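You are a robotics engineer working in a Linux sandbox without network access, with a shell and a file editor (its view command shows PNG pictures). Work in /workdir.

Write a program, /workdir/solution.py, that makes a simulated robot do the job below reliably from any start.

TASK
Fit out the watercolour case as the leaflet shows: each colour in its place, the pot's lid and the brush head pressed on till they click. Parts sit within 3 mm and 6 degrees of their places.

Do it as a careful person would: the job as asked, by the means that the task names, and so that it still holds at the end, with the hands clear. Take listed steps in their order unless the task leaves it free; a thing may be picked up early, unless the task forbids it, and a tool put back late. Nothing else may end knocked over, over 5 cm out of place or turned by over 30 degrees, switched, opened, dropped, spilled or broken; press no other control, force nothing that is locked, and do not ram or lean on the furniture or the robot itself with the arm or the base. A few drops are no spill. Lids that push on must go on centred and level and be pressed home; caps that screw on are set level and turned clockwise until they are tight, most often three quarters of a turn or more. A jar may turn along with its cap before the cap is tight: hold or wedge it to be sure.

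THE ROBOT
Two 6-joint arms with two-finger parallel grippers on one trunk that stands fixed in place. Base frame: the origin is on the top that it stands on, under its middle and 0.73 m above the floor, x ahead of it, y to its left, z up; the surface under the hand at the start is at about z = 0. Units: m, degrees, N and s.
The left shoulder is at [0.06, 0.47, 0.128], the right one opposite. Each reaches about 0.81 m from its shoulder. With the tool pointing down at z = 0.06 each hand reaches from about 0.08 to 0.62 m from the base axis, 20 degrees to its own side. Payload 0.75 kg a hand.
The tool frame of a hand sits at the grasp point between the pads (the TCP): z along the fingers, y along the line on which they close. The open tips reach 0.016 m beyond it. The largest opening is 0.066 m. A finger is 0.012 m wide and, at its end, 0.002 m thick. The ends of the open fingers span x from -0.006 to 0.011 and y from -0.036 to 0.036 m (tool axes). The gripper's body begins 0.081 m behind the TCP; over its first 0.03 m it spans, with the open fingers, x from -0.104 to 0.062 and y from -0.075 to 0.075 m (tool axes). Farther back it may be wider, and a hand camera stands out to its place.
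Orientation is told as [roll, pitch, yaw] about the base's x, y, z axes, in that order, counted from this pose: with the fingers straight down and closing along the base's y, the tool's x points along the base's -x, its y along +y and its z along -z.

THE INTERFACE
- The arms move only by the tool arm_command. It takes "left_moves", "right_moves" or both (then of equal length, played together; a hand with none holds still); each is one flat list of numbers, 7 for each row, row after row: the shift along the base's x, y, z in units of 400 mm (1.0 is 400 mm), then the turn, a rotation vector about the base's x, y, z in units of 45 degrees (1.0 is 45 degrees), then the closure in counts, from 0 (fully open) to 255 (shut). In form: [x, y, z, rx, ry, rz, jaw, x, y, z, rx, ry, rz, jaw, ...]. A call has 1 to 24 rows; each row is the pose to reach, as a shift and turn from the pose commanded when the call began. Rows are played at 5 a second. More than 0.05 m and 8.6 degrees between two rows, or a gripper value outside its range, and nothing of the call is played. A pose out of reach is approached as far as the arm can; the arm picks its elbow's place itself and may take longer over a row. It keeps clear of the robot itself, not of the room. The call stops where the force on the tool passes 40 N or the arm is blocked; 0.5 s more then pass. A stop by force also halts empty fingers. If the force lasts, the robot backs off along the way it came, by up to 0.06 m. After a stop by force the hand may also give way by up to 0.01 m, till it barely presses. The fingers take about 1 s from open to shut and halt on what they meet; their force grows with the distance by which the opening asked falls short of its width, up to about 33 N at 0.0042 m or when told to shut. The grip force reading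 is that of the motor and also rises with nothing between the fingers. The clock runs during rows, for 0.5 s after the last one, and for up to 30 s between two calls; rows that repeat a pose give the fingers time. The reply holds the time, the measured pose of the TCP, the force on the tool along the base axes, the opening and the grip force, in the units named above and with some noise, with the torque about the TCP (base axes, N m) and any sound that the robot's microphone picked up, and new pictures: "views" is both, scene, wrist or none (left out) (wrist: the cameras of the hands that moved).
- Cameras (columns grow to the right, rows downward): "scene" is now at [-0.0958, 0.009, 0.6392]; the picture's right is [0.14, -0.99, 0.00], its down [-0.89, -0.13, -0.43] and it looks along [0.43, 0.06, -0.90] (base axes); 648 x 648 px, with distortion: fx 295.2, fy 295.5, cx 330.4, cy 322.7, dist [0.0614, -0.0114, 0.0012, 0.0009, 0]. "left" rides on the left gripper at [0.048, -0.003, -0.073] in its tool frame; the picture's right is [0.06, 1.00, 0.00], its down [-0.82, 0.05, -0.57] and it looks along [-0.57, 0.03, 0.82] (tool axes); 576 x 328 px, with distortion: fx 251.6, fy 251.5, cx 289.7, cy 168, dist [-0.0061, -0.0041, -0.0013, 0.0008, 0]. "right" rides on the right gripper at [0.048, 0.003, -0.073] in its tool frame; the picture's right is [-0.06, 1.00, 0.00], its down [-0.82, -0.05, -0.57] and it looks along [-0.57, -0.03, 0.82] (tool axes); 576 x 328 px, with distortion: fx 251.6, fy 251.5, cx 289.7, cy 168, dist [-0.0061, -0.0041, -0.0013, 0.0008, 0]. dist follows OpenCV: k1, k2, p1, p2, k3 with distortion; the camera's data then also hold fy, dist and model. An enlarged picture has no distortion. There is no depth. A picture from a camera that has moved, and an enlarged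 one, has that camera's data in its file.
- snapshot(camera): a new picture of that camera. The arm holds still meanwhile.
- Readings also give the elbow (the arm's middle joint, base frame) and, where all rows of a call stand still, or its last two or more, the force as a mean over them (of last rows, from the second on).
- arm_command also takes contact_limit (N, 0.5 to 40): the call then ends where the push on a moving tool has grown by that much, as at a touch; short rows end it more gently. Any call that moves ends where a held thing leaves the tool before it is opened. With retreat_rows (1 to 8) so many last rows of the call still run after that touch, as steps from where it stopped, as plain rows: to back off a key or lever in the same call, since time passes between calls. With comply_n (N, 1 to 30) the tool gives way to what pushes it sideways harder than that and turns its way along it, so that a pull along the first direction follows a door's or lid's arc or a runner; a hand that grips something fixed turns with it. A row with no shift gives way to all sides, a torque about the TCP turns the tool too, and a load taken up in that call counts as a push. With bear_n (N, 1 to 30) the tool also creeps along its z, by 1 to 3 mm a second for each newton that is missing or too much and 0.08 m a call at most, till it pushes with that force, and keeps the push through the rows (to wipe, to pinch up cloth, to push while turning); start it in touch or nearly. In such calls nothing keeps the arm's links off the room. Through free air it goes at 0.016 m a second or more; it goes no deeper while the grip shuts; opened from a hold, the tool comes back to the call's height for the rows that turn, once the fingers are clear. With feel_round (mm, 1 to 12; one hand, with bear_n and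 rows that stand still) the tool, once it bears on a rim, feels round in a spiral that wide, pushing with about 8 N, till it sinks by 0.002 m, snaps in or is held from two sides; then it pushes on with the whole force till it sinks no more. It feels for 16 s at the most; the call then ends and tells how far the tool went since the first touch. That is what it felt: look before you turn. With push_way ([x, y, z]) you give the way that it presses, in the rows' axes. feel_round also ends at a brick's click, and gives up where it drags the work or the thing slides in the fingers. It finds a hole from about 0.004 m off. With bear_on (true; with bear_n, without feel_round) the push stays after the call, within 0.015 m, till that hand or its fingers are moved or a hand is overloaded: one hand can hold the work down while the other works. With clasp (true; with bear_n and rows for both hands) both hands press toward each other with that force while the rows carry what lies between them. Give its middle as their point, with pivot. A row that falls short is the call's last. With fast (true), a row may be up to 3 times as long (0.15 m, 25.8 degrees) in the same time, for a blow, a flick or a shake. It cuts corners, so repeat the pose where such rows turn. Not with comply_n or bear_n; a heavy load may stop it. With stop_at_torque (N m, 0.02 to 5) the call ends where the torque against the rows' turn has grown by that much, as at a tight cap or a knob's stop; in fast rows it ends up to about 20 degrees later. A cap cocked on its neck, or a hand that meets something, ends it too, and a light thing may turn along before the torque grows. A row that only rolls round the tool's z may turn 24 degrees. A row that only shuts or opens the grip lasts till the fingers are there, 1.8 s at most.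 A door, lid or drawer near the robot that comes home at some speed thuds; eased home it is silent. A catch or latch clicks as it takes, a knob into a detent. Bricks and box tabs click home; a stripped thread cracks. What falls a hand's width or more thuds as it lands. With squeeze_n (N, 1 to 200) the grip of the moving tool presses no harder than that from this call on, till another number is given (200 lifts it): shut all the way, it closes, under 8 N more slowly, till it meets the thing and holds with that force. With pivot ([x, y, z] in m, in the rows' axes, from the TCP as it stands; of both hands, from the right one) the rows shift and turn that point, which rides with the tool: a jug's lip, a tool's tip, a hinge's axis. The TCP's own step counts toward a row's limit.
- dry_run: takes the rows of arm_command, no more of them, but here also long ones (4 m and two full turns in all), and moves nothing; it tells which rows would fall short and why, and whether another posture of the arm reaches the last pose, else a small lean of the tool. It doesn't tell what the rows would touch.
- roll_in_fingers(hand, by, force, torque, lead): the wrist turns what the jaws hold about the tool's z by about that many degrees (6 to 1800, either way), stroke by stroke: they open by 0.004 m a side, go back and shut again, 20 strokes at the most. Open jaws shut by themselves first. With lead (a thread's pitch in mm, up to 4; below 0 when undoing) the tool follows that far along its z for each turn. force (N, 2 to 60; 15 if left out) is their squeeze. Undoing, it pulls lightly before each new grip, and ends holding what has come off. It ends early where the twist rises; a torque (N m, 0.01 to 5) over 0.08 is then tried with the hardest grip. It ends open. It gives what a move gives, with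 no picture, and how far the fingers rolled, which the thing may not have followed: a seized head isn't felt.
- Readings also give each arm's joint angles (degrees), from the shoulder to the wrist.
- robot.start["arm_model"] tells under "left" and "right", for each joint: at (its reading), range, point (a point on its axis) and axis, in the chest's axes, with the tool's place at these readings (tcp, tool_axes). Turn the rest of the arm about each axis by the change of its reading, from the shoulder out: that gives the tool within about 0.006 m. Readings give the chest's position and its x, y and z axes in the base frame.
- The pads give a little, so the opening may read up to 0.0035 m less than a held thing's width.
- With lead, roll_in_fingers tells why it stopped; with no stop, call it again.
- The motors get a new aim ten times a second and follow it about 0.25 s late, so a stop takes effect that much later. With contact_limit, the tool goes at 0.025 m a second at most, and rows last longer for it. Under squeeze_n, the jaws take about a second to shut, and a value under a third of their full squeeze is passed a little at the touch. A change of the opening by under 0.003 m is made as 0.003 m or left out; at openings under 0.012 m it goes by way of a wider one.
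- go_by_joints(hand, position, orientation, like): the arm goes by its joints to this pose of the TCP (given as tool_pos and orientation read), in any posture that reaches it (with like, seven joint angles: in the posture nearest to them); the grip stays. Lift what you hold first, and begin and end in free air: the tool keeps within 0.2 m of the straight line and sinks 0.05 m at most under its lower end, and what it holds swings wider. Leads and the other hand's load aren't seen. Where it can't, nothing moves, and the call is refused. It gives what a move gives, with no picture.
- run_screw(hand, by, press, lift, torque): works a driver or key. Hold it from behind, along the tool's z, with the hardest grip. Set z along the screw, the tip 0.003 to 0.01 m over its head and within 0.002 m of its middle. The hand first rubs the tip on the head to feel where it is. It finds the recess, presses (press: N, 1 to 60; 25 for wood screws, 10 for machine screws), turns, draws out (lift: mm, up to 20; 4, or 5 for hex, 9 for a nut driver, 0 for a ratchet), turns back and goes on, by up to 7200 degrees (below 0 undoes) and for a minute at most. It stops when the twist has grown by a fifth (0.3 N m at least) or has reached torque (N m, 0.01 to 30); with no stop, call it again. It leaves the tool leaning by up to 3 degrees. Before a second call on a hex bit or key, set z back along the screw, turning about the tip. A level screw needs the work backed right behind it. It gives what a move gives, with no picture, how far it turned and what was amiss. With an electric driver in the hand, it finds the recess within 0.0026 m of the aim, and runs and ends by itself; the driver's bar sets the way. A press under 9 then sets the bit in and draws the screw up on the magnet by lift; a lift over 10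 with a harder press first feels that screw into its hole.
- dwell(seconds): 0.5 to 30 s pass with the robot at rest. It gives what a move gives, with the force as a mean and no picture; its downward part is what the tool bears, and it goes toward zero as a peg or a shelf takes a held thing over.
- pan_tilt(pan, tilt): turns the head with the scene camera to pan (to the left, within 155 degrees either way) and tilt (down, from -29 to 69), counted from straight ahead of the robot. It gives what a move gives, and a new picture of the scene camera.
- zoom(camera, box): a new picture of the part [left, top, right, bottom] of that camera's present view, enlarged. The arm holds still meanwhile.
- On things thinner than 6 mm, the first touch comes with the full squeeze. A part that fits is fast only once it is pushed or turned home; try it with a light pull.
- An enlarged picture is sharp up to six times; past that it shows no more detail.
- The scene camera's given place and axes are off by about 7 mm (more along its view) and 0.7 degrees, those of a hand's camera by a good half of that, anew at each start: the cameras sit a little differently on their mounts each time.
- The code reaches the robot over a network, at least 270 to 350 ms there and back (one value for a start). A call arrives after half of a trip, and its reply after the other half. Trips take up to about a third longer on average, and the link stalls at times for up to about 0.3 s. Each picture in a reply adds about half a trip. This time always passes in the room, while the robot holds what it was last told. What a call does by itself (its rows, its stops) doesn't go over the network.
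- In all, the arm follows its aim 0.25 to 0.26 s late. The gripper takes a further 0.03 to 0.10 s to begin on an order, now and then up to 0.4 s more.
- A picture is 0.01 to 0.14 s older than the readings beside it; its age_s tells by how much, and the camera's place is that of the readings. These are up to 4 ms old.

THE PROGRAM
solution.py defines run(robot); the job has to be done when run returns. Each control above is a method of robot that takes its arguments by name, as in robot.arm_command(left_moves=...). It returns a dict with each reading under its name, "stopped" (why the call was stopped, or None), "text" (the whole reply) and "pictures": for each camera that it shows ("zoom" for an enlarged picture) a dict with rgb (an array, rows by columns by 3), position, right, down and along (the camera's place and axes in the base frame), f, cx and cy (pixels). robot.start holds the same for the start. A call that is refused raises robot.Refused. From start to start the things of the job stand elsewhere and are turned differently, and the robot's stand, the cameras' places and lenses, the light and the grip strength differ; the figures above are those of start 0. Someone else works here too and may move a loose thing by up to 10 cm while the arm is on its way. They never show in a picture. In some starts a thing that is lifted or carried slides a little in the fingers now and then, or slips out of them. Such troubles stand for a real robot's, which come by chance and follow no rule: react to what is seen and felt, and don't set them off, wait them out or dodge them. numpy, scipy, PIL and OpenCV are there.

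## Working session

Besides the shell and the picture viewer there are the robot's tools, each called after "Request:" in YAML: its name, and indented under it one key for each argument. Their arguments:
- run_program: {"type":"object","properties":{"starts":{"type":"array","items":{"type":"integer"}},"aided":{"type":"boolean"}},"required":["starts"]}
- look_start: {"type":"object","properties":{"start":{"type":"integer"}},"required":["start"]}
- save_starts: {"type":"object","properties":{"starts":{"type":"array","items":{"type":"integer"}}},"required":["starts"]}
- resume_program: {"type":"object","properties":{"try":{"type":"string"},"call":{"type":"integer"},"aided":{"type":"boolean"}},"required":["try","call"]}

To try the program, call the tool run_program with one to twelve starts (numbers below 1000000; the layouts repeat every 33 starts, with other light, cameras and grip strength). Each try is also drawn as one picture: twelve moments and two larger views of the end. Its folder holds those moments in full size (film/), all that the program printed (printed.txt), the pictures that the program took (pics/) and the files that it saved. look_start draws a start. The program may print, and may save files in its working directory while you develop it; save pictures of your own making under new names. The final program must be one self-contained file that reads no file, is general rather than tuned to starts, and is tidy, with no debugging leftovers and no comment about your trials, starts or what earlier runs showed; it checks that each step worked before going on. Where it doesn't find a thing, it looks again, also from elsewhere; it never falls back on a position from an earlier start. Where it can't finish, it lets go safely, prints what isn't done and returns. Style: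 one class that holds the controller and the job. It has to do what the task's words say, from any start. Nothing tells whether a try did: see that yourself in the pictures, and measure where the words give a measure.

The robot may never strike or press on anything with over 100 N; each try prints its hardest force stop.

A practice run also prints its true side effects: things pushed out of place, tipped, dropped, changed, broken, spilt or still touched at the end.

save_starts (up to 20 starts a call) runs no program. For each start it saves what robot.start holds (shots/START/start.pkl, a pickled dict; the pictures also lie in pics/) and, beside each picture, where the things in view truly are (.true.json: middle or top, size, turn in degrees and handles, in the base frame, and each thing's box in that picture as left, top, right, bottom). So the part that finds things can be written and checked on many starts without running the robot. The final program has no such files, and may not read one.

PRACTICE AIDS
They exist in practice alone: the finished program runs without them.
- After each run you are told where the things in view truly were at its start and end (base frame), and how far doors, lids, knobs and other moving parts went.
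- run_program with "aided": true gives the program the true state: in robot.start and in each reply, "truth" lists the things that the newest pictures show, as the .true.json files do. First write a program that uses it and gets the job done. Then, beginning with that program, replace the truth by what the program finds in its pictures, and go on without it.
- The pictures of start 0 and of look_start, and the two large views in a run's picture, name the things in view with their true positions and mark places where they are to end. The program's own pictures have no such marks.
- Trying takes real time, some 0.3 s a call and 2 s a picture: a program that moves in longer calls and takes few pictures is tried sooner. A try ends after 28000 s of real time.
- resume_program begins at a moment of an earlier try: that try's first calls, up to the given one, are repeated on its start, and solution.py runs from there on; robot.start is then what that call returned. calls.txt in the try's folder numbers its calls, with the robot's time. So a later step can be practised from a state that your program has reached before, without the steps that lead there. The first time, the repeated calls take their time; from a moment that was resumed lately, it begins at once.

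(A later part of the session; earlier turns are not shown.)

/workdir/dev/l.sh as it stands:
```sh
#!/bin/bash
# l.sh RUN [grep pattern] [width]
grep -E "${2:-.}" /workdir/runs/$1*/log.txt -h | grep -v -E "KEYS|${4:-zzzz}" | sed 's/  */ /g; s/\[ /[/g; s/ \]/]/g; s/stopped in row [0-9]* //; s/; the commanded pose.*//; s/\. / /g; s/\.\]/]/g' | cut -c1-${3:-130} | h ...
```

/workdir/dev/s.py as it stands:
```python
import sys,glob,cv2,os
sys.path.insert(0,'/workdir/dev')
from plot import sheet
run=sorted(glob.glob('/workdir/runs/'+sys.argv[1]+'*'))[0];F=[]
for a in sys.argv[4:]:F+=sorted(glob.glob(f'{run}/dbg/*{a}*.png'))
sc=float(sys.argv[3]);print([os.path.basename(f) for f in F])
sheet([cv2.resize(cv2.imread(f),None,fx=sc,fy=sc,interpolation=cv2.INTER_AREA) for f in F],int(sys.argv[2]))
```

Request:
run_program:
  starts: [0,1,3,5,6,8,10,11]
  aided: true

```text
start 0: the program ran to its end; ended at 3491 s after 1770 calls; force stops 0; side effects: none; picture: runs/033_start0/film.png
truly, at the start (base frame, m): pan carrier middle [0.512, -0.074, 0.018], turned -91.0 degrees; pan carrier middle [0.185, -0.22, 0.013], turned -91.0 degrees; yellow paint pan middle [0.213, 0.203, 0.019], turned 167.0 degrees; orange paint pan middle [0.177, 0.283, 0.007], turned 138.0 degrees; red paint pan middle [0.3, 0.349, 0.019], turned -46.0 degrees; pink paint pan middle [0.394, 0.52, 0.007], turned -74.0 degrees; purple paint pan middle [0.209, 0.091, 0.019], turned 162.0 degrees; blue paint pan middle [0.259, 0.456, 0.019], turned -21.0 degrees; teal paint pan middle [0.226, 0.272, 0.019], turned 163.0 degrees; green paint pan middle [0.545, 0.379, 0.007], turned 55.0 degrees; beige paint pan middle [0.32, 0.455, 0.019], turned 7.0 degrees; brown paint pan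 middle [0.464, 0.502, 0.014], turned -58.0 degrees; grey paint pan middle [0.539, 0.423, 0.01], turned 154.0 degrees; black paint pan middle [0.388, 0.455, 0.019], turned 28.0 degrees; mixing dish middle [0.372, -0.171, 0.021], turned 10.0 degrees; blotting block middle [0.28, -0.168, 0.023], turned 167.0 degrees
truly, at the end (base frame, m): pan carrier middle [0.417, 0.121, 0.039], turned 90.0 degrees; pan carrier middle [0.357, 0.121, 0.039], turned 90.0 degrees; yellow paint pan middle [0.416, 0.186, 0.047], turned 90.0 degrees; orange paint pan middle [0.416, 0.16, 0.047], turned 90.0 degrees; red paint pan middle [0.416, 0.134, 0.047], turned -90.0 degrees; pink paint pan middle [0.417, 0.108, 0.047], turned 90.0 degrees; purple paint pan middle [0.417, 0.082, 0.047], turned 90.0 degrees; blue paint pan middle [0.417, 0.056, 0.047], turned 90.0 degrees; teal paint pan middle [0.357, 0.186, 0.047], turned 90.0 degrees; green paint pan middle [0.357, 0.159, 0.047], turned -90.0 degrees; beige paint pan middle [0.357, 0.134, 0.047], turned -91.0 degrees; brown paint pan middle [0.357, 0.108, 0.047], turned 90.0 degrees; grey paint pan middle [0.357, 0.082, 0.047], turned -90.0 degrees; black paint pan middle [0.357, 0.056, 0.047], turned -90.0 degrees; mixing dish middle [0.299, 0.17, 0.04], turned -48.0 degrees; blotting block middle [0.299, 0.094, 0.041], turned 90.0 degrees

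start 1: the program ran to its end; ended at 2082 s after 1054 calls; force stops 0; side effects: none; picture: runs/033_start1/film.png
truly, at the start (base frame, m): pan carrier middle [0.471, -0.199, 0.018], turned 82.0 degrees; pan carrier middle [0.405, -0.183, 0.018], turned -90.0 degrees; yellow paint pan middle [0.34, 0.5, 0.015], turned -145.0 degrees; orange paint pan middle [0.205, 0.328, 0.019], turned 159.0 degrees; red paint pan middle [0.539, 0.415, 0.007], turned 172.0 degrees; pink paint pan middle [0.242, 0.513, 0.007], turned 30.0 degrees; purple paint pan middle [0.389, 0.467, 0.019], turned 173.0 degrees; blue paint pan middle [0.389, 0.349, 0.019], turned -96.0 degrees; teal paint pan middle [0.221, 0.396, 0.019], turned 170.0 degrees; green paint pan middle [0.291, 0.453, 0.019], turned 76.0 degrees; beige paint pan middle [0.324, 0.26, 0.019], turned 42.0 degrees; brown paint pan middle [0.435, 0.471, 0.019], turned 10.0 degrees; grey paint pan middle [0.49, 0.406, 0.019], turned 25.0 degrees; black paint pan middle [0.163, 0.222, 0.007], turned 93.0 degrees; mixing dish middle [0.32, -0.135, 0.021], turned -169.0 degrees; blotting block middle [0.206, 0.141, 0.023], turned -31.0 degrees
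truly, at the end (base frame, m): pan carrier middle [0.358, 0.12, 0.039], turned 90.0 degrees; pan carrier middle [0.418, 0.12, 0.039], turned -90.0 degrees; yellow paint pan middle [0.417, 0.185, 0.047], turned 91.0 degrees; orange paint pan middle [0.417, 0.159, 0.047], turned 90.0 degrees; red paint pan middle [0.417, 0.133, 0.047], turned 90.0 degrees; pink paint pan middle [0.418, 0.107, 0.047], turned 90.0 degrees; purple paint pan middle [0.418, 0.08, 0.047], turned 90.0 degrees; blue paint pan middle [0.418, 0.054, 0.047], turned -90.0 degrees; teal paint pan middle [0.357, 0.185, 0.047], turned 90.0 degrees; green paint pan middle [0.358, 0.159, 0.047], turned -90.0 degrees; beige paint pan middle [0.357, 0.133, 0.047], turned -90.0 degrees; brown paint pan middle [0.357, 0.107, 0.047], turned -90.0 degrees; grey paint pan middle [0.357, 0.081, 0.047], turned -90.0 degrees; black paint pan middle [0.358, 0.055, 0.047], turned 90.0 degrees; mixing dish middle [0.3, 0.17, 0.04], turned -73.0 degrees; blotting block middle [0.3, 0.093, 0.041], turned -90.0 degrees

start 3: the program ran to its end; ended at 1345 s after 726 calls; force stops 0; side effects: none; picture: runs/033_start3/film.png
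truly, at the start (base frame, m): pan carrier middle [0.531, -0.268, 0.017], turned -27.0 degrees; pan carrier middle [0.405, -0.233, 0.018], turned -90.0 degrees; yellow paint pan middle [0.504, 0.097, 0.019], turned 173.0 degrees; orange paint pan middle [0.336, 0.353, 0.019], turned 82.0 degrees; red paint pan middle [0.204, 0.212, 0.019], turned -15.0 degrees; pink paint pan middle [0.261, 0.308, 0.019], turned -131.0 degrees; purple paint pan middle [0.22, 0.261, 0.019], turned -113.0 degrees; blue paint pan middle [0.544, 0.35, 0.007], turned -2.0 degrees; teal paint pan middle [0.219, 0.441, 0.019], turned -10.0 degrees; green paint pan middle [0.164, 0.338, 0.007], turned -161.0 degrees; beige paint pan middle [0.487, 0.201, 0.019], turned 95.0 degrees; brown paint pan middle [0.547, 0.274, 0.007], turned -96.0 degrees; grey paint pan middle [0.363, 0.212, 0.019], turned -133.0 degrees; black paint pan middle [0.27, 0.228, 0.019], turned 176.0 degrees; mixing dish middle [0.211, -0.002, 0.021], turned 158.0 degrees; blotting block middle [0.18, -0.285, 0.017], turned -74.0 degrees
truly, at the end (base frame, m): pan carrier middle [0.358, 0.07, 0.039], turned 90.0 degrees; pan carrier middle [0.418, 0.071, 0.039], turned 90.0 degrees; yellow paint pan middle [0.418, 0.135, 0.047], turned 90.0 degrees; orange paint pan middle [0.418, 0.11, 0.047], turned -91.0 degrees; red paint pan middle [0.418, 0.084, 0.047], turned 90.0 degrees; pink paint pan middle [0.418, 0.057, 0.047], turned -91.0 degrees; purple paint pan middle [0.418, 0.032, 0.047], turned 90.0 degrees; blue paint pan middle [0.418, 0.006, 0.047], turned -90.0 degrees; teal paint pan middle [0.358, 0.135, 0.047], turned -90.0 degrees; green paint pan middle [0.358, 0.109, 0.047], turned -91.0 degrees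; beige paint pan middle [0.358, 0.082, 0.047], turned 90.0 degrees; brown paint pan middle [0.358, 0.057, 0.047], turned -90.0 degrees; grey paint pan middle [0.358, 0.03, 0.047], turned -90.0 degrees; black paint pan middle [0.358, 0.004, 0.047], turned -90.0 degrees; mixing dish middle [0.3, 0.12, 0.04], turned -162.0 degrees; blotting block middle [0.301, 0.045, 0.041], turned 90.0 degrees
The case is fitted out.

start 5: the program ran to its end; ended at 1846 s after 927 calls; force stops 0; side effects: none; picture: runs/033_start5/film.png
truly, at the start (base frame, m): pan carrier middle [0.475, -0.133, 0.018], turned -90.0 degrees; pan carrier middle [0.405, -0.133, 0.018], turned -90.0 degrees; yellow paint pan middle [0.321, 0.549, 0.015], turned 42.0 degrees; orange paint pan middle [0.179, 0.524, 0.007], turned 116.0 degrees; red paint pan middle [0.535, 0.302, 0.016], turned 98.0 degrees; pink paint pan middle [0.26, 0.396, 0.019], turned -31.0 degrees; purple paint pan middle [0.426, 0.558, 0.012], turned -162.0 degrees; blue paint pan middle [0.514, 0.562, 0.01], turned 134.0 degrees; teal paint pan middle [0.514, 0.48, 0.019], turned -79.0 degrees; green paint pan middle [0.429, 0.337, 0.019], turned -18.0 degrees; beige paint pan middle [0.161, 0.289, 0.007], turned -109.0 degrees; brown paint pan middle [0.16, 0.203, 0.007], turned -55.0 degrees; grey paint pan middle [0.418, 0.472, 0.019], turned 96.0 degrees; black paint pan middle [0.313, 0.46, 0.019], turned -9.0 degrees; mixing dish middle [0.156, -0.065, 0.009], turned -51.0 degrees; blotting block middle [0.327, -0.121, 0.023], turned -157.0 degrees
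truly, at the end (base frame, m): pan carrier middle [0.357, 0.17, 0.039], turned -90.0 degrees; pan carrier middle [0.417, 0.171, 0.039], turned -90.0 degrees; yellow paint pan middle [0.417, 0.235, 0.047], turned -90.0 degrees; orange paint pan middle [0.417, 0.21, 0.047], turned -90.0 degrees; red paint pan middle [0.417, 0.184, 0.047], turned -90.0 degrees; pink paint pan middle [0.417, 0.158, 0.047], turned -90.0 degrees; purple paint pan middle [0.417, 0.132, 0.047], turned 90.0 degrees; blue paint pan middle [0.417, 0.106, 0.047], turned 90.0 degrees; teal paint pan middle [0.357, 0.235, 0.047], turned -90.0 degrees; green paint pan middle [0.357, 0.209, 0.047], turned -90.0 degrees; beige paint pan middle [0.142, 0.363, 0.007], turned -110.0 degrees; brown paint pan middle [0.357, 0.157, 0.047], turned -90.0 degrees; grey paint pan middle [0.357, 0.131, 0.047], turned 90.0 degrees; black paint pan middle [0.357, 0.105, 0.047], turned -90.0 degrees; mixing dish middle [0.299, 0.22, 0.04], turned -87.0 degrees; blotting block middle [0.299, 0.143, 0.041], turned -90.0 degrees

start 6: the program ran to its end; ended at 1393 s after 722 calls; force stops 0; side effects: none; picture: runs/033_start6/film.png
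truly, at the start (base frame, m): pan carrier middle [0.521, -0.241, 0.018], turned 120.0 degrees; pan carrier middle [0.405, -0.183, 0.018], turned -90.0 degrees; yellow paint pan middle [0.399, 0.521, 0.007], turned -18.0 degrees; orange paint pan middle [0.443, 0.505, 0.013], turned 22.0 degrees; red paint pan middle [0.201, 0.079, 0.019], turned -19.0 degrees; pink paint pan middle [0.548, 0.426, 0.007], turned -84.0 degrees; purple paint pan middle [0.228, 0.018, 0.019], turned 102.0 degrees; blue paint pan middle [0.54, 0.47, 0.007], turned -76.0 degrees; teal paint pan middle [0.248, 0.408, 0.019], turned 117.0 degrees; green paint pan middle [0.179, 0.304, 0.007], turned 77.0 degrees; beige paint pan middle [0.265, 0.51, 0.007], turned 67.0 degrees; brown paint pan middle [0.442, 0.243, 0.019], turned 89.0 degrees; grey paint pan middle [0.323, 0.468, 0.019], turned 77.0 degrees; black paint pan middle [0.501, 0.085, 0.019], turned 1.0 degrees; mixing dish middle [0.255, -0.188, 0.021], turned -121.0 degrees; blotting block middle [0.206, 0.15, 0.023], turned 167.0 degrees
truly, at the end (base frame, m): pan carrier middle [0.357, 0.12, 0.039], turned -90.0 degrees; pan carrier middle [0.417, 0.12, 0.039], turned -90.0 degrees; yellow paint pan middle [0.417, 0.186, 0.047], turned -90.0 degrees; orange paint pan middle [0.417, 0.159, 0.047], turned -90.0 degrees; red paint pan middle [0.417, 0.134, 0.047], turned -90.0 degrees; pink paint pan middle [0.417, 0.107, 0.047], turned 91.0 degrees; purple paint pan middle [0.417, 0.081, 0.047], turned 90.0 degrees; blue paint pan middle [0.417, 0.056, 0.047], turned 90.0 degrees; teal paint pan middle [0.357, 0.185, 0.047], turned 89.0 degrees; green paint pan middle [0.357, 0.16, 0.047], turned 90.0 degrees; beige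 paint pan middle [0.357, 0.133, 0.047], turned -90.0 degrees; brown paint pan middle [0.357, 0.107, 0.047], turned 90.0 degrees; grey paint pan middle [0.357, 0.082, 0.047], turned 90.0 degrees; black paint pan middle [0.357, 0.056, 0.047], turned -90.0 degrees; mixing dish middle [0.3, 0.17, 0.04], turned -1.0 degrees; blotting block middle [0.301, 0.094, 0.041], turned 90.0 degrees
The case is fitted out.

start 8: the program ran to its end; ended at 1870 s after 922 calls; force stops 0; side effects: none; picture: runs/033_start8/film.png
truly, at the start (base frame, m): pan carrier middle [0.569, -0.148, 0.014], turned 25.0 degrees; pan carrier middle [0.405, -0.133, 0.018], turned -90.0 degrees; yellow paint pan middle [0.38, 0.384, 0.019], turned -112.0 degrees; orange paint pan middle [0.509, 0.197, 0.019], turned 163.0 degrees; red paint pan middle [0.445, 0.376, 0.019], turned -97.0 degrees; pink paint pan middle [0.201, 0.268, 0.019], turned 75.0 degrees; purple paint pan middle [0.158, 0.012, 0.007], turned 158.0 degrees; blue paint pan middle [0.431, 0.58, 0.007], turned 150.0 degrees; teal paint pan middle [0.231, 0.414, 0.019], turned 40.0 degrees; green paint pan middle [0.28, 0.573, 0.007], turned -88.0 degrees; beige paint pan middle [0.217, 0.459, 0.019], turned 107.0 degrees; brown paint pan middle [0.457, 0.455, 0.019], turned -51.0 degrees; grey paint pan middle [0.545, 0.488, 0.007], turned 89.0 degrees; black paint pan middle [0.492, 0.384, 0.019], turned 29.0 degrees; mixing dish middle [0.336, -0.172, 0.021], turned 127.0 degrees; blotting block middle [0.185, 0.143, 0.019], turned 153.0 degrees
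truly, at the end (base frame, m): pan carrier middle [0.356, 0.171, 0.039], turned 90.0 degrees; pan carrier middle [0.416, 0.172, 0.039], turned -90.0 degrees; yellow paint pan middle [0.415, 0.237, 0.047], turned -90.0 degrees; orange paint pan middle [0.415, 0.211, 0.047], turned 90.0 degrees; red paint pan middle [0.415, 0.184, 0.047], turned -90.0 degrees; pink paint pan middle [0.416, 0.158, 0.047], turned 90.0 degrees; purple paint pan middle [0.416, 0.133, 0.047], turned 90.0 degrees; blue paint pan middle [0.416, 0.107, 0.047], turned 90.0 degrees; teal paint pan middle [0.355, 0.236, 0.047], turned 90.0 degrees; green paint pan middle [0.355, 0.21, 0.047], turned 90.0 degrees; beige paint pan middle [0.356, 0.184, 0.047], turned -90.0 degrees; brown paint pan middle [0.356, 0.158, 0.047], turned -90.0 degrees; grey paint pan middle [0.356, 0.132, 0.047], turned -90.0 degrees; black paint pan middle [0.356, 0.106, 0.047], turned 90.0 degrees; mixing dish middle [0.297, 0.221, 0.04], turned -125.0 degrees; blotting block middle [0.299, 0.143, 0.041], turned 91.0 degrees
The case is fitted out.

start 10: the program ran to its end; ended at 1730 s after 849 calls; force stops 0; side effects: none; picture: runs/033_start10/film.png
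truly, at the start (base frame, m): pan carrier middle [0.475, -0.133, 0.018], turned -90.0 degrees; pan carrier middle [0.405, -0.133, 0.018], turned -90.0 degrees; yellow paint pan middle [0.211, 0.081, 0.019], turned 3.0 degrees; orange paint pan middle [0.365, 0.443, 0.019], turned -17.0 degrees; red paint pan middle [0.171, 0.319, 0.007], turned 36.0 degrees; pink paint pan middle [0.323, 0.501, 0.019], turned 44.0 degrees; purple paint pan middle [0.421, 0.499, 0.019], turned 11.0 degrees; blue paint pan middle [0.483, 0.242, 0.019], turned -7.0 degrees; teal paint pan middle [0.495, 0.371, 0.019], turned 174.0 degrees; green paint pan middle [0.226, 0.343, 0.019], turned 172.0 degrees; beige paint pan middle [0.518, 0.008, 0.019], turned 126.0 degrees; brown paint pan middle [0.397, 0.594, 0.007], turned -107.0 degrees; grey paint pan middle [0.415, 0.447, 0.019], turned -63.0 degrees; black paint pan middle [0.174, 0.4, 0.007], turned 103.0 degrees; mixing dish middle [0.566, -0.163, 0.009], turned -97.0 degrees; blotting block middle [0.166, 0.137, 0.011], turned -157.0 degrees
truly, at the end (base frame, m): pan carrier middle [0.358, 0.171, 0.039], turned 90.0 degrees; pan carrier middle [0.418, 0.171, 0.039], turned 90.0 degrees; yellow paint pan middle [0.418, 0.236, 0.047], turned -90.0 degrees; orange paint pan middle [0.418, 0.209, 0.047], turned -90.0 degrees; red paint pan middle [0.418, 0.184, 0.047], turned -90.0 degrees; pink paint pan middle [0.418, 0.158, 0.047], turned -91.0 degrees; purple paint pan middle [0.418, 0.132, 0.047], turned -90.0 degrees; blue paint pan middle [0.417, 0.106, 0.047], turned -90.0 degrees; teal paint pan middle [0.358, 0.236, 0.047], turned -90.0 degrees; green paint pan middle [0.358, 0.21, 0.047], turned 90.0 degrees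; beige paint pan middle [0.358, 0.184, 0.047], turned 90.0 degrees; brown paint pan middle [0.357, 0.158, 0.047], turned 90.0 degrees; grey paint pan middle [0.358, 0.132, 0.047], turned -90.0 degrees; black paint pan middle [0.174, 0.4, 0.007], turned 103.0 degrees; mixing dish middle [0.3, 0.22, 0.04], turned 168.0 degrees; blotting block middle [0.301, 0.143, 0.041], turned -90.0 degrees

start 11: the program ran to its end; ended at 1256 s after 670 calls; force stops 0; side effects: none; picture: runs/033_start11/film.png
truly, at the start (base frame, m): pan carrier middle [0.475, -0.183, 0.018], turned -90.0 degrees; pan carrier middle [0.405, -0.183, 0.018], turned -90.0 degrees; yellow paint pan middle [0.28, 0.478, 0.019], turned -115.0 degrees; orange paint pan middle [0.24, 0.418, 0.019], turned 42.0 degrees; red paint pan middle [0.184, 0.39, 0.007], turned 177.0 degrees; pink paint pan middle [0.433, 0.338, 0.019], turned 47.0 degrees; purple paint pan middle [0.16, 0.044, 0.007], turned 156.0 degrees; blue paint pan middle [0.281, 0.316, 0.019], turned 143.0 degrees; teal paint pan middle [0.165, 0.171, 0.007], turned 105.0 degrees; green paint pan middle [0.541, 0.457, 0.007], turned -129.0 degrees; beige paint pan middle [0.516, 0.292, 0.019], turned -36.0 degrees; brown paint pan middle [0.451, 0.27, 0.019], turned 43.0 degrees; grey paint pan middle [0.479, 0.513, 0.007], turned -45.0 degrees; black paint pan middle [0.231, 0.509, 0.007], turned -103.0 degrees; mixing dish middle [0.162, -0.134, 0.009], turned 179.0 degrees; blotting block middle [0.495, 0.013, 0.023], turned -169.0 degrees
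truly, at the end (base frame, m): pan carrier middle [0.357, 0.122, 0.039], turned -90.0 degrees; pan carrier middle [0.417, 0.122, 0.039], turned -90.0 degrees; yellow paint pan middle [0.417, 0.187, 0.047], turned -89.0 degrees; orange paint pan middle [0.416, 0.161, 0.047], turned 90.0 degrees; red paint pan middle [0.417, 0.135, 0.047], turned -90.0 degrees; pink paint pan middle [0.417, 0.109, 0.047], turned 90.0 degrees; purple paint pan middle [0.417, 0.083, 0.047], turned 90.0 degrees; blue paint pan middle [0.417, 0.057, 0.047], turned -90.0 degrees; teal paint pan middle [0.357, 0.187, 0.047], turned 90.0 degrees; green paint pan middle [0.356, 0.161, 0.047], turned -91.0 degrees; beige paint pan middle [0.356, 0.135, 0.047], turned 90.0 degrees; brown paint pan middle [0.356, 0.109, 0.047], turned -90.0 degrees; grey paint pan middle [0.356, 0.083, 0.047], turned 90.0 degrees; black paint pan middle [0.356, 0.057, 0.047], turned -90.0 degrees; mixing dish middle [0.299, 0.172, 0.04], turned -56.0 degrees; blotting block middle [0.299, 0.096, 0.041], turned 90.0 degrees
The case is fitted out.
```

```bash
cd /workdir/dev; for s in 0 1 5 10 3 6 8 11; do echo "== $s"; ./l.sh 033_start$s/ "" >/dev/null 2>&1; grep -hE "TROUBLE|SHORT|STOPPED|EXC|END|survey|CHECK.*False|REVIEW.*False" ../runs/033_start$s/log.txt | sed 's/  */ /g' | cut -c1-170 | head -24; done
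```

```text
== 0
22 212s survey [('stand', 0.55), ('pan', 0.66)] missing ['pan']
175 1565s CHECK brush handle False 0.25 [-0.3 3.6 14. 0.9 0.3 -0.1]
176 1578s TROUBLE the handle is not where it was
177 1619s survey [] missing ['handle']
218 1907s TROUBLE the brush handle is not to be found
218 1918s survey [] missing ['handle']
258 2230s TROUBLE the brush handle is not to be found
258 2241s survey [] missing ['handle']
299 2559s TROUBLE the brush handle is not to be found
299 2570s survey [] missing ['handle']
356 2866s TROUBLE the brush handle is not to be found
356 2878s survey [] missing ['handle']
396 3184s TROUBLE the brush handle is not to be found
396 3196s survey [] missing ['handle']
437 3490s TROUBLE the brush handle is not to be found
437 3490s EXC 'too many troubles'
437 3490s END real 2244 cpu 500 ['brush handle', 'brush head']
== 1
16 110s survey [('stand', 0.55), ('pan', 0.63), ('pan', 0.63), ('pan', 0.62)] missing []
17 166s STOPPED stopped in row 21 (right hand): the held thing left the tool; the commanded pose is now the measured one
17 166s TROUBLE stopped in row 21 (right hand): the held thing left the tool; the commanded pose is now the measured one
17 177s survey [('stand', 0.55), ('pan', 0.65), ('pan', 0.62)] missing []
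18 229s TROUBLE the fingers closed to 2 mm on the carrier
18 240s survey [('stand', 0.55), ('pan', 0.65), ('pan', 0.64), ('pan', 0.62)] missing []
139 1161s CHECK pot False 0.38 [-0.9 -2.2 0.7 0.4 -0.4 0.1]
140 1167s TROUBLE the pot is not where it was
142 1220s survey [('pan', 0.63), ('stand', 0.57)] missing []
143 1229s TROUBLE the pot is not where it was
145 1283s survey [('pan', 0.63), ('stand', 0.55)] missing []
146 1292s TROUBLE the pot is not where it was
152 1405s survey [('pan', 0.63), ('stand', 0.54)] missing ['pot']
193 1727s TROUBLE the pot is not to be found
197 1811s survey [('pan', 0.63), ('stand', 0.57)] missing ['pot']
243 2082s TROUBLE the pot is not where it was
243 2082s EXC 'too many troubles'
243 2082s END real 1620 cpu 356 ['pot', 'lid']
== 5
22 218s survey [('stand', 0.58), ('pan', 0.65), ('pan', 0.65), ('pan', 0.66), ('pan', 0.58)] missing []
101 992s TROUBLE the pan is not where it was
101 1003s survey [('pan', 0.63), ('stand', 0.59), ('pan', 0.65)] missing []
135 1319s CHECK red False 0.84 [-0.4 4.1 -0.7 -0.3 0.3 -0.2] red orange 2.82
135 1319s TROUBLE the fingers can't get at the beige
135 1337s survey [('pan', 0.63), ('stand', 0.58)] missing []
138 1370s TROUBLE the fingers can't get at the beige
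138 1388s survey [('pan', 0.63), ('stand', 0.59)] missing []
138 1388s TROUBLE the fingers can't get at the beige
138 1388s survey [('pan', 0.63), ('stand', 0.58)] missing []
195 1808s TROUBLE the fingers can't get at the beige
195 1808s survey [('pan', 0.63)] missing []
195 1808s TROUBLE the fingers can't get at the beige
195 1808s survey [('pan', 0.63)] missing []
195 1808s TROUBLE the fingers can't get at the beige
195 1808s EXC 'too many troubles'
195 1808s END real 1405 cpu 295 ['beige']
== 10
16 114s survey [('stand', 0.57)] missing []
115 1028s TROUBLE the fingers can't get at the black
115 1044s survey [('stand', 0.57)] missing []
115 1044s TROUBLE the fingers can't get at the black
115 1044s survey [('stand', 0.56)] missing []
115 1044s TROUBLE the fingers can't get at the black
115 1044s survey [('stand', 0.57)] missing []
115 1044s TROUBLE the fingers can't get at the black
115 1044s survey [('stand', 0.57)] missing []
124 1286s CHECK dish False 0.79 [ 0.2 -0. 2.3 0.3 0.4 -0. ]
127 1291s CHECK dish False 0.81 [ 0.1 0.1 2. 0.4 0.6 -0.1]
189 1696s TROUBLE the fingers can't get at the black
189 1696s survey [] missing []
189 1696s TROUBLE the fingers can't get at the black
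189 1696s survey [] missing []
189 1696s TROUBLE the fingers can't get at the black
189 1696s EXC 'too many troubles'
189 1696s END real 1435 cpu 235 ['black']
== 3
16 115s survey [('stand', 0.49), ('handle', 0.58)] missing []
69 591s CHECK purple False 0.53 [ 0.3 1.9 3.9 -2.4 -0. 0.2] purple grey 2.85
182 1336s END real 995 cpu 81 []
== 6
16 120s survey [('stand', 0.55), ('pan', 0.66), ('pan', 0.65), ('pan', 0.63)] missing []
77 655s TROUBLE the pan is not where it was
77 664s survey [('stand', 0.56), ('pan', 0.65)] missing []
179 1382s END real 1073 cpu 97 []
== 8
16 127s survey [('stand', 0.52), ('handle', 0.6), ('pan', 0.63), ('pan', 0.6)] missing []
39 518s TROUBLE the far carrier doesn't go in
40 547s survey [('stand', 0.52), ('block', 0.49), ('pan', 0.62), ('pan', 0.61)] missing []
211 1859s END real 1449 cpu 114 []
== 11
16 111s survey [('stand', 0.53), ('pan', 0.63)] missing []
118 906s CHECK black False 0.75 [-0.6 -2.4 -3.6 -3.2 0.1 -0.1] black grey 1.74
179 1245s END real 912 cpu 77 []
```

```bash
cd /workdir/dev; grep -A45 -h "plan brush handle" ../runs/033_start0/log.txt | sed 's/  */ /g; s/\[ /[/g' | cut -c1-150 | head -42; python3 s.py 033_start0 3 0.75 170_ 171_ 172_ 173_ 174_ 175_ 176_
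```

```text
168 1494s == plan brush handle right final 2.06 lean [22. 22.] [341. -282. 52.] [326. -7. 61.]
169 1508s refind 0.85 [-0.1 2.7 -0.3 0.2 0. -0. ]
169 1521s took 10.40 12.00
170 1525s grasp 0.73 [0.08 -0.19 0.36 0.31 0.24 -0.13]
171 1525s reg 0.50 0.50 [-0.11 -0.11 -0.13 0.03 -0.03 -0.07]
172 1529s grasp 0.74 [0.02 0.03 0.21 -0.07 0.2 0.03]
173 1529s reg 0.48 0.48 [-0.25 -0.24 0.01 -0.02 -0. 0.01]
173 1542s plunge False 7 h 5.1 [0.6 -0.1 -0.9 -0.1 0. ] -> [2.1 1.8 16.2] f [-2. -4. 2.]
173 1546s rub 2.20 [1.4 0.7 15.6 0.2 0. -0.3] f [2. 2. 6.]
173 1551s rub 3 [0.7 -2. 14.6 -0.2 0.2 -0.2] f [2. 2. 6.]
173 1556s rub 3.80 [-0.7 1.6 14.2 0.4 0.4 -0.4] f [1. 1. 5.]
173 1558s lower 9.40 [-0.39 1.3 14.2 -0.37] -> [0.2 3.66 14.02 0.9 -0.23 -0.36] f [2. 3. 10.]
174 1565s reg 0.46 0.46 [0.03 -0.3 -0.05 0. 0. -0.08]
175 1565s CHECK brush handle False 0.25 [-0.3 3.6 14. 0.9 0.3 -0.1]
175 1565s state 813
175 1565s == plan brush handle left final 2.05 lean [22. 23.] [326. -3. 75.] [326. -7. 61.]
176 1578s refind 0.08 [0. 0. 0. 0. 0. 0.]
176 1578s TROUBLE the handle is not where it was
177 1619s inspect [326.08 -2.67 75.24] []
177 1619s survey [] missing ['handle']
177 1619s state 845
178 1624s inspect [160.71 -294.56 15. ] []
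179 1629s inspect [275.71 -294.48 15.01] []
180 1635s inspect [390.71 -294.4 15.02] []
181 1641s inspect [505.71 -294.32 15.03] []
182 1647s inspect [620.71 -294.23 15.04] []
183 1655s inspect [160.62 -174.56 15. ] []
185 1666s inspect [314.36 -97.95 52.76] []
185 1666s inspect [275.62 -174.48 15.01] []
186 1673s inspect [390.62 -174.4 15.02] []
187 1678s inspect [505.62 -174.32 15.03] []
188 1689s inspect [620.62 -174.23 15.04] []
189 1702s inspect [160.54 -54.56 14.99] []
190 1706s inspect [275.54 -54.48 15. ] []
191 1713s inspect [390.54 -54.4 15.01] []
192 1719s inspect [505.54 -54.32 15.02] []
193 1727s inspect [620.54 -54.23 15.03] []
194 1744s inspect [160.45 65.44 14.98] []
195 1749s inspect [275.45 65.52 14.99] []
196 1756s inspect [390.45 65.6 15. ] []
197 1761s inspect [505.45 65.68 15.01] []
198 1769s inspect [620.45 65.77 15.02] []
['170_grasp.png', '171_register.png', '172_grasp.png', '173_register.png', '174_register.png', '175_check.png', '176_refind.png']
```

View /tmp/a.png

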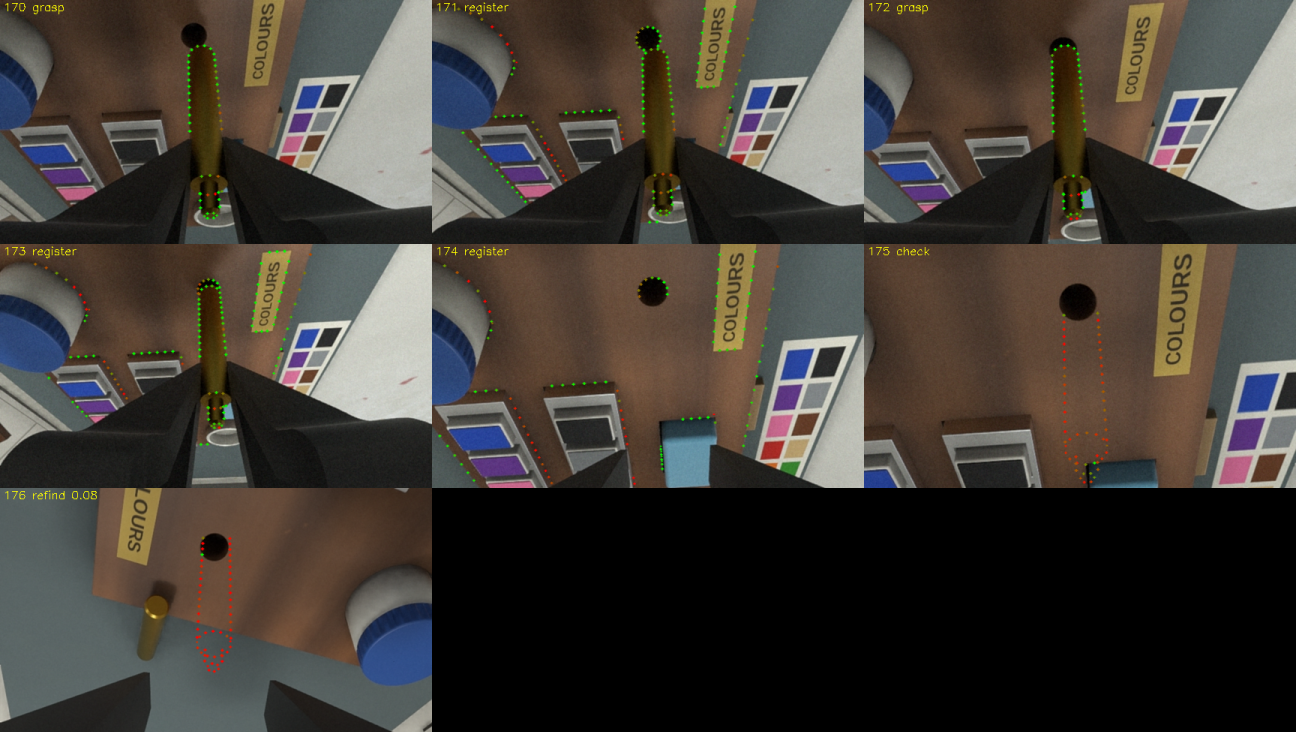

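```bash
cd /workdir/dev; for r in ../runs/030_start* ../runs/033_start*; do echo "== $r"; awk '/plan brush handle/{f=1} /plan brush head/{f=0} f' $r/log.txt | grep -E "plunge|rub|lower|CHECK" | sed 's/  */ /g; s/\[ /[/g' | cut -d' ' -f3- | cut -c1-100 | head -9; done 2>/dev/null | head -120
```

```text
== ../runs/030_start0
plunge True 7 h 3.4 [-0.5 -0. -0.7 0.2 0.6] -> [-0. -0. 13.5] f [0. -1. 2.]
lower 9.40 [0.21 0.64 13.5 0.6 ] -> [0.01 0.77 9.14 -0.24 0.23 0.34] f [5. 8. 0.]
lower 5.40 [0.01 0.77 9.14 0.34] -> [-0.11 0.6 6.23 -0.04 0.15 -0.11] f [6. 6. -1.]
lower 1.40 [-0.11 0.6 6.23 -0.11] -> [-0.14 0.76 1.24 0.16 0.24 0.02] f [-0. 1. 4.]
lower -2.60 [-0.14 0.76 1.24 0.02] -> [0.26 1.02 -0.97 0.06 0.24 -0.08] f [2. 2. 7.]
CHECK brush handle True 0.76 [0.3 0.9 -0.8 0. 0.3 -0.1]
== ../runs/030_start10
plunge True 7 h 5.5 [-0.5 0.3 -0.1 0.7 1.1] -> [-0.2 -0.4 13.6] f [-2. -4. 0.]
lower 9.40 [0.32 -0.09 13.63 1.09] -> [0.31 -0.6 9.1 -0.24 -0.03 0.04] f [6. 11. -0.]
lower 5.40 [0.31 -0.6 9.1 0.04] -> [0.04 -0.3 5.6 -0.02 -0.05 -0.03] f [0. -1. 3.]
lower 1.40 [0.04 -0.3 5.6 -0.03] -> [0.58 -0.01 2.11 0.16 0.05 0.05] f [0. 1. 3.]
lower -2.60 [0.58 -0.01 2.11 0.05] -> [0.92 0.79 0. 0.37 -0.18 0.1 ] f [1. 1. 7.]
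CHECK brush handle True 0.78 [0.5 0.3 0. 0.6 -0.3 0.1]
== ../runs/030_start11
plunge True 5 h 5.6 [0.1 0.2 0.1 -0. 0.1] -> [1. -0.3 12.8] f [-3. -4. 1.]
lower 9.40 [0.93 -0.06 12.82 0.11] -> [0.53 0.15 10.18 -0.01 -0.12 0.24] f [6. 9. 0.]
lower 5.40 [0.53 0.15 10.18 0.24] -> [0.64 -0.08 6.57 0.05 -0. -0.37] f [2. -1. 2.]
lower 1.40 [0.64 -0.08 6.57 -0.37] -> [0.5 0.02 3.18 0.15 -0.04 -0.23] f [2. 0. 3.]
lower -2.60 [0.5 0.02 3.18 -0.23] -> [0.55 0.27 -0.84 0.14 -0.06 -0.18] f [2. 2. 6.]
CHECK brush handle True 0.75 [0.2 0.4 -0.3 0.2 0.2 0.1]
== ../runs/030_start2
plunge False 7 h 5.3 [-0.2 0.6 -0.4 0.2 0.4] -> [0.6 -0.1 15.3] f [-5. -9. 3.]
rub 2.20 [0.7 1.3 16.1 0.1 -0.3 -0.1] f [1. 3. 8.]
rub 3 [-1.4 -1.9 10.6 -0.8 -0. 0.1] f [0. -0. 1.]
lower 9.40 [-1.42 -1.34 10.63 0.11] -> [-0.38 -0.67 9.45 -0.21 0.08 -0.2 ] f [-1. -1. 4.]
lower 5.40 [-0.38 -0.67 9.45 -0.2 ] -> [-0.3 -0.92 4.36 -0.03 0.07 -0.37] f [-1. 1. 4.]
lower 1.40 [-0.3 -0.92 4.36 -0.37] -> [0.02 -0.28 1.94 -0.13 0.06 -0.28] f [-3. -3. 2.]
lower -2.60 [0.02 -0.28 1.94 -0.28] -> [-0.01 -0.23 -0.96 0.05 -0.04 -0.46] f [-4. -6. 6.]
CHECK brush handle True 0.70 [0.5 1.1 -1. 0.3 0.2 0. ]
== ../runs/030_start4
plunge True 7 h 4.7 [1.2 1.1 0.2 -0.1 0.6] -> [0.9 1.4 13.6] f [-1. -1. 1.]
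lower 9.40 [0.96 1.43 13.63 0.6 ] -> [0.41 1.31 9.93 0.15 0.06 0.08] f [8. 6. -0.]
lower 5.40 [0.41 1.31 9.93 0.08] -> [0.79 0.85 5.06 0.22 -0.21 0.08] f [0. 1. 3.]
lower 1.40 [0.79 0.85 5.06 0.08] -> [0.84 0.75 2.08 0.23 -0.2 0.09] f [2. 1. 4.]
lower -2.60 [0.84 0.75 2.08 0.09] -> [0.63 1.29 -1.3 0.32 -0.14 0.11] f [3. 1. 6.]
CHECK brush handle True 0.79 [-0.2 -0.2 -0.2 0.4 0.1 -0. ]
== ../runs/030_start5
plunge False 7 h 4.7 [0.6 0.9 0. 0.2 0.9] -> [1.6 1.9 17.9] f [1. 1. 4.]
rub 2.20 [2.2 -0.7 15.6 -0.3 -0.2 -0. ] f [0. 3. 5.]
rub 3 [-0.7 -1.4 13.1 -0.2 0.5 -0.2] f [-1. -1. 1.]
lower 9.40 [-0.33 -1.26 13.09 -0.24] -> [0.02 -0.37 12.2 -0.09 0.19 -0.1 ] f [0. 1. 4.]
lower 5.40 [0.02 -0.37 12.2 -0.1 ] -> [-0.3 -0.03 7.9 -0. 0.13 -0.06] f [0. 0. 3.]
lower 1.40 [-0.3 -0.03 7.9 -0.06] -> [-0.44 0.08 4.52 0.03 -0. -0.08] f [0. 1. 3.]
lower -2.60 [-0.44 0.08 4.52 -0.08] -> [-0.17 -0.33 -0.48 0.19 -0.1 0.07] f [0. 2. 3.]
CHECK brush handle True 0.76 [0.1 -0.2 0.3 0.3 -0.1 0.1]
== ../runs/030_start7
plunge True 2 h 5.1 [-0.3 -0.2 -0.2 0.5 0.9] -> [0.1 -0.2 11.8] f [-4. -6. -1.]
lower 9.40 [0.67 0.18 11.84 0.85] -> [0.53 0.52 9.44 -0.12 0.12 0.01] f [6. 7. -1.]
lower 5.40 [0.53 0.52 9.44 0.01] -> [0.41 0.59 6.74 -0.01 0.02 0.25] f [2. 0. 4.]
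lower 1.40 [0.41 0.59 6.74 0.25] -> [0.04 0.21 1.45 -0.02 0.21 -0. ] f [-2. -4. 1.]
lower -2.60 [0.04 0.21 1.45 -0. ] -> [0.56 0.04 -0.85 -0. 0.01 0.41] f [2. -0. 4.]
CHECK brush handle True 0.79 [0.2 -0.1 -0.4 0.2 0.1 0.1]
== ../runs/030_start9
plunge False 5 h 4.0 [-0.1 0.3 0.1 0.1 0. ] -> [-0.1 -0. 16.8] f [-4. -6. 3.]
rub 2.20 [-0.5 0.2 16.2 0. 0.1 -0. ] f [-3. -3. 4.]
rub 3 [-0.3 0.8 16. 0.1 -0.2 0.1] f [-1. 0. 5.]
rub 3.80 [0.2 0.7 16. 0.1 -0.2 -0. ] f [-2. -0. 5.]
plunge False 8 h 5.7 [-0.9 1.4 -0.6 0.2 0.3] -> [0.2 1.5 14.5] f [-1. -1. 2.]
rub 2.20 [0.4 -4.9 5.9 -1.3 0.2 0.2] f [2. 2. 0.]
lower 9.40 [0.55 -3.97 5.91 0.17] -> [1.52 -2.77 6.2 -0.81 -0.09 0.12] f [5. 5. -1.]
lower 5.40 [1.52 -2.77 6.2 0.12] -> [1.05 -1.91 4.89 -0.38 -0.09 -0.09] f [5. 5. -0.]
lower 1.40 [1.05 -1.91 4.89 -0.09] -> [1.1 -1.38 1.89 -0.16 -0.13 -0.21] f [0. -1. 6.]
== ../runs/033_start0
plunge False 7 h 5.1 [0.6 -0.1 -0.9 -0.1 0. ] -> [2.1 1.8 16.2] f [-2. -4. 2.]
rub 2.20 [1.4 0.7 15.6 0.2 0. -0.3] f [2. 2. 6.]
rub 3 [0.7 -2. 14.6 -0.2 0.2 -0.2] f [2. 2. 6.]
rub 3.80 [-0.7 1.6 14.2 0.4 0.4 -0.4] f [1. 1. 5.]
lower 9.40 [-0.39 1.3 14.2 -0.37] -> [0.2 3.66 14.02 0.9 -0.23 -0.36] f [2. 3. 10.]
CHECK brush handle False 0.25 [-0.3 3.6 14. 0.9 0.3 -0.1]
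== ../runs/033_start1
plunge False 7 h 5.0 [0.1 -0.8 -0.9 0.3 0.5] -> [-0.3 -0.2 15.7] f [-3. -5. 4.]
rub 2.20 [-0.6 1.3 15.6 0.3 0.1 0. ] f [-1. -1. 4.]
rub 3 [-0.2 -0.1 15.2 -0. -0.1 0.2] f [-2. -1. 4.]
rub 3.80 [0.5 0.2 14.7 0. -0.3 0.1] f [0. 1. 5.]
plunge False 4 h 4.2 [-0. -0.4 -0.8 -0.3 -1. ] -> [1.1 0.7 15.7] f [0. -0. 4.]
rub 2.20 [0.6 -0.6 15.4 -0.1 0. 0. ] f [2. 4. 8.]
rub 3 [-1.3 -0.7 12.3 -0.3 0. 0.2] f [0. 3. 3.]
lower 9.40 [-1.3 -0.42 12.26 0.24] -> [-0.75 -0. 9.46 -0.14 0.19 0.52] f [-0. 1. 3.]
lower 5.40 [-0.75 -0. 9.46 0.52] -> [-0.91 -0.06 5.36 -0.14 0.11 0.08] f [-1. -1. 2.]
== ../runs/033_start10
plunge True 7 h 3.7 [-0.2 0.2 -0.1 0.1 -0.1] -> [0. -0.3 12.2] f [-3. -5. 1.]
lower 9.40 [0.15 -0.01 12.17 0.01] -> [0.59 0.39 10.27 -0.23 -0.04 0.07] f [5. 8. 0.]
lower 5.40 [0.59 0.39 10.27 0.07] -> [0.12 0.08 4.98 -0.02 -0.07 -0. ] f [-0. 1. 3.]
lower 1.40 [0.12 0.08 4.98 -0. ] -> [0.42 0.11 0.68 -0.14 0.12 0.04] f [0. 0. 2.]
CHECK brush handle True 0.76 [0.1 -0.6 0.1 0.2 -0. 0. ]
== ../runs/033_start11
plunge False 5 h 3.4 [-0.2 0.2 -0.1 -0. 0.1] -> [0.8 0.8 15.6] f [1. -1. 3.]
rub 2.20 [1.1 -4.3 10.3 -0.7 0.1 0. ] f [1. 2. 2.]
lower 9.40 [1.15 -3.79 10.3 0.04] -> [1.44 -2.25 9.88 -0.33 -0.06 0.07] f [-0. -2. 4.]
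lower 5.40 [1.44 -2.25 9.88 0.07] -> [1.4 -2.26 6.48 -0.25 -0.08 0.01] f [1. -1. 4.]
lower 1.40 [1.4 -2.26 6.48 0.01] -> [1.51 -1.99 2.76 -0.17 -0.19 -0.08] f [1. -0. 3.]
lower -2.60 [1.51 -1.99 2.76 -0.08] -> [1.69 -1.26 -0.21 0.02 -0.21 -0.14] f [1. 2. 5.]
CHECK brush handle True 0.76 [0.5 0.1 -0.1 0.1 0.1 0. ]
== ../runs/033_start3
plunge False 4 h 5.7 [0.2 0.1 -0.6 0.4 1.5] -> [1.1 0.5 17.5] f [-6. -6. 4.]
rub 2.20 [1.4 0.5 16.2 0. 0.1 -0.1] f [1. 0. 5.]
rub 3 [0.9 -0.9 15.8 -0.1 0.2 -0.1] f [-0. 0. 5.]
rub 3.80 [0.8 -4.9 10.6 -0.9 0.4 -0.2] f [-0. -1. 1.]
lower 9.40 [1.07 -4.32 10.6 -0.19] -> [1.44 -2.08 9.64 -0.2 0.11 0.17] f [-0. -1. 5.]
lower 5.40 [1.44 -2.08 9.64 0.17] -> [1.16 -1.57 6.45 -0.02 0.24 -0.09] f [1. -2. 4.]
lower 1.40 [1.16 -1.57 6.45 -0.09] -> [0.63 -1.35 3.17 -0.04 -0.14 -0.13] f [0. 1. 4.]
lower -2.60 [0.63 -1.35 3.17 -0.13] -> [0. -0.32 -1.25 0.03 -0.03 0.41] f [-0. -0. 4.]
CHECK brush handle True 0.68 [-0. 0.1 -0.2 0.1 0. 0. ]
== ../runs/033_start5
plunge False 7 h 5.3 [-0.4 -0.3 -0.3 0.7 1.2] -> [0.6 0.1 17.5] f [-1. -2. 5.]
rub 2.20 [1.1 0.5 16.2 0.1 -0.1 -0.1] f [2. 7. 10.]
rub 3 [0.2 -1. 15.9 -0.2 -0. -0.2] f [2. 5. 9.]
rub 3.80 [-3.2 -3.5 7.7 -0.9 0.7 -0.1] f [1. 4. 2.]
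lower 9.40 [-2.65 -2.94 7.72 -0.15] -> [-1.04 -1.31 8.11 -0.37 0.4 -0.01] f [2. 9. 1.]
lower 5.40 [-1.04 -1.31 8.11 -0.01] -> [-0.84 -1.26 4.92 -0.29 0.34 -0.09] f [-0. 0. 4.]
lower 1.40 [-0.84 -1.26 4.92 -0.09] -> [-0.75 -0.72 -0.86 -0.2 0.28 -0.25] f [1. 2. 3.]
CHECK brush handle True 0.75 [0.1 -0.3 0.4 0.4 -0.3 -0.1]
== ../runs/033_start6
plunge False 7 h 3.9 [0.5 0.2 0.1 0.1 0.5] -> [-0.1 0.3 16.5] f [-4. -5. 3.]
rub 2.20 [0.1 1.8 15.8 0.3 0.2 -0.1] f [4. 5. 7.]
rub 3 [-0.4 -0.6 15.7 -0.3 0. 0.1] f [-1. -2. 6.]
rub 3.80 [0.3 -4.5 10. -0.9 0.4 -0.1] f [3. 1. 3.]
lower 9.40 [0.56 -3.79 10.02 -0.14] -> [0.57 -1.56 9.71 -0.26 0.19 -0.09] f [6. 6. 0.]
lower 5.40 [0.57 -1.56 9.71 -0.09] -> [0.59 -0.93 5.5 -0.16 0.28 -0.04] f [0. -0. 4.]
```

```bash
cd /workdir/dev; grep -A28 -h "plan pot" ../runs/033_start1/log.txt | sed 's/  */ /g; s/\[ /[/g' | cut -c1-150 | head -28; python3 s.py 033_start1 3 0.75 135_ 137_ 138_ 139_ 140_ 141_ 142_ 143_
```

```text
132 1094s == plan pot right final 2.46 lean [23. 22.] [321. -238. 36.] [418. -18. 49.]
133 1106s refind 0.87 [-2.8 2.4 -0.2 0. 0.5 0. ]
133 1117s took 40.90 42.00
134 1123s grasp 0.81 [-0.63 -0.07 0.08 0.02 0.13 -0.01]
135 1123s reg 0.39 0.39 [1.44 1.91 0.12 -0.03 0.1 -0.09]
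136 1128s grasp 0.81 [-0.02 -0. 0.04 -0.03 -0.03 0.01]
137 1128s reg 0.38 0.38 [1.47 1.92 0.33 -0.07 0.15 -0.06]
137 1140s plunge False 7 h 3.9 [1.2 -0.4 -0.7 -0. 0.4] -> [1.5 -0.2 11.6] f [-5. -6. 4.]
137 1145s rub 2.20 [0.7 -0.8 10.1 -0.3 -0.1 0. ] f [2. 2. 6.]
137 1149s rub 3 [-3.2 -2.6 3.1 -0.6 0.7 0. ] f [-3. -5. 1.]
137 1151s lower 4.50 [-2.94 -2.3 3.11 0.01] -> [-1.58 -1.18 4.01 -0.46 0.54 0.01] f [-10. -11. 3.]
137 1153s lower 0.50 [-1.58 -1.18 4.01 0.01] -> [-0.59 -0.58 2.92 -0.09 0.2 0.06] f [-3. -2. 11.]
137 1155s lower -3.50 [-0.59 -0.58 2.92 0.06] -> [-0.68 -0.78 0.33 0.17 0.04 0.06] f [-2. -2. 10.]
138 1161s reg 0.39 0.39 [0.68 1.03 0.41 -0.05 0.2 -0.09]
139 1161s CHECK pot False 0.38 [-0.9 -2.2 0.7 0.4 -0.4 0.1]
139 1161s state 613
139 1161s == plan pot right final 2.75 lean [23. 22.] [417. -20. 50.] [418. -18. 49.]
140 1167s refind 0.22 [0. 0. 0. 0. 0. 0.]
140 1167s TROUBLE the pot is not where it was
141 1213s inspect [416.61 -20.42 49.96] []
142 1220s inspect [411.3 -22.45 66.11] [('pot', 0.66, array([415.7 , -20.09, 49.96]), np.float64(0.97))]
142 1220s survey [('pan', 0.63), ('stand', 0.57)] missing []
142 1220s state 647
142 1220s == plan pot right final 3.11 lean [22. 22.] [416. -20. 50.] [417. -18. 49.]
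143 1229s refind 0.40 [0. 0. 0. 0. 0. 0.]
143 1229s TROUBLE the pot is not where it was
144 1276s inspect [415.7 -20.09 49.96] []
144 1276s inspect [703.16 360.29 20.78] []
['135_register.png', '137_register.png', '138_register.png', '139_check.png', '140_refind.png', '141_inspect.png', '142_inspect.png', '143_refind.png']
```

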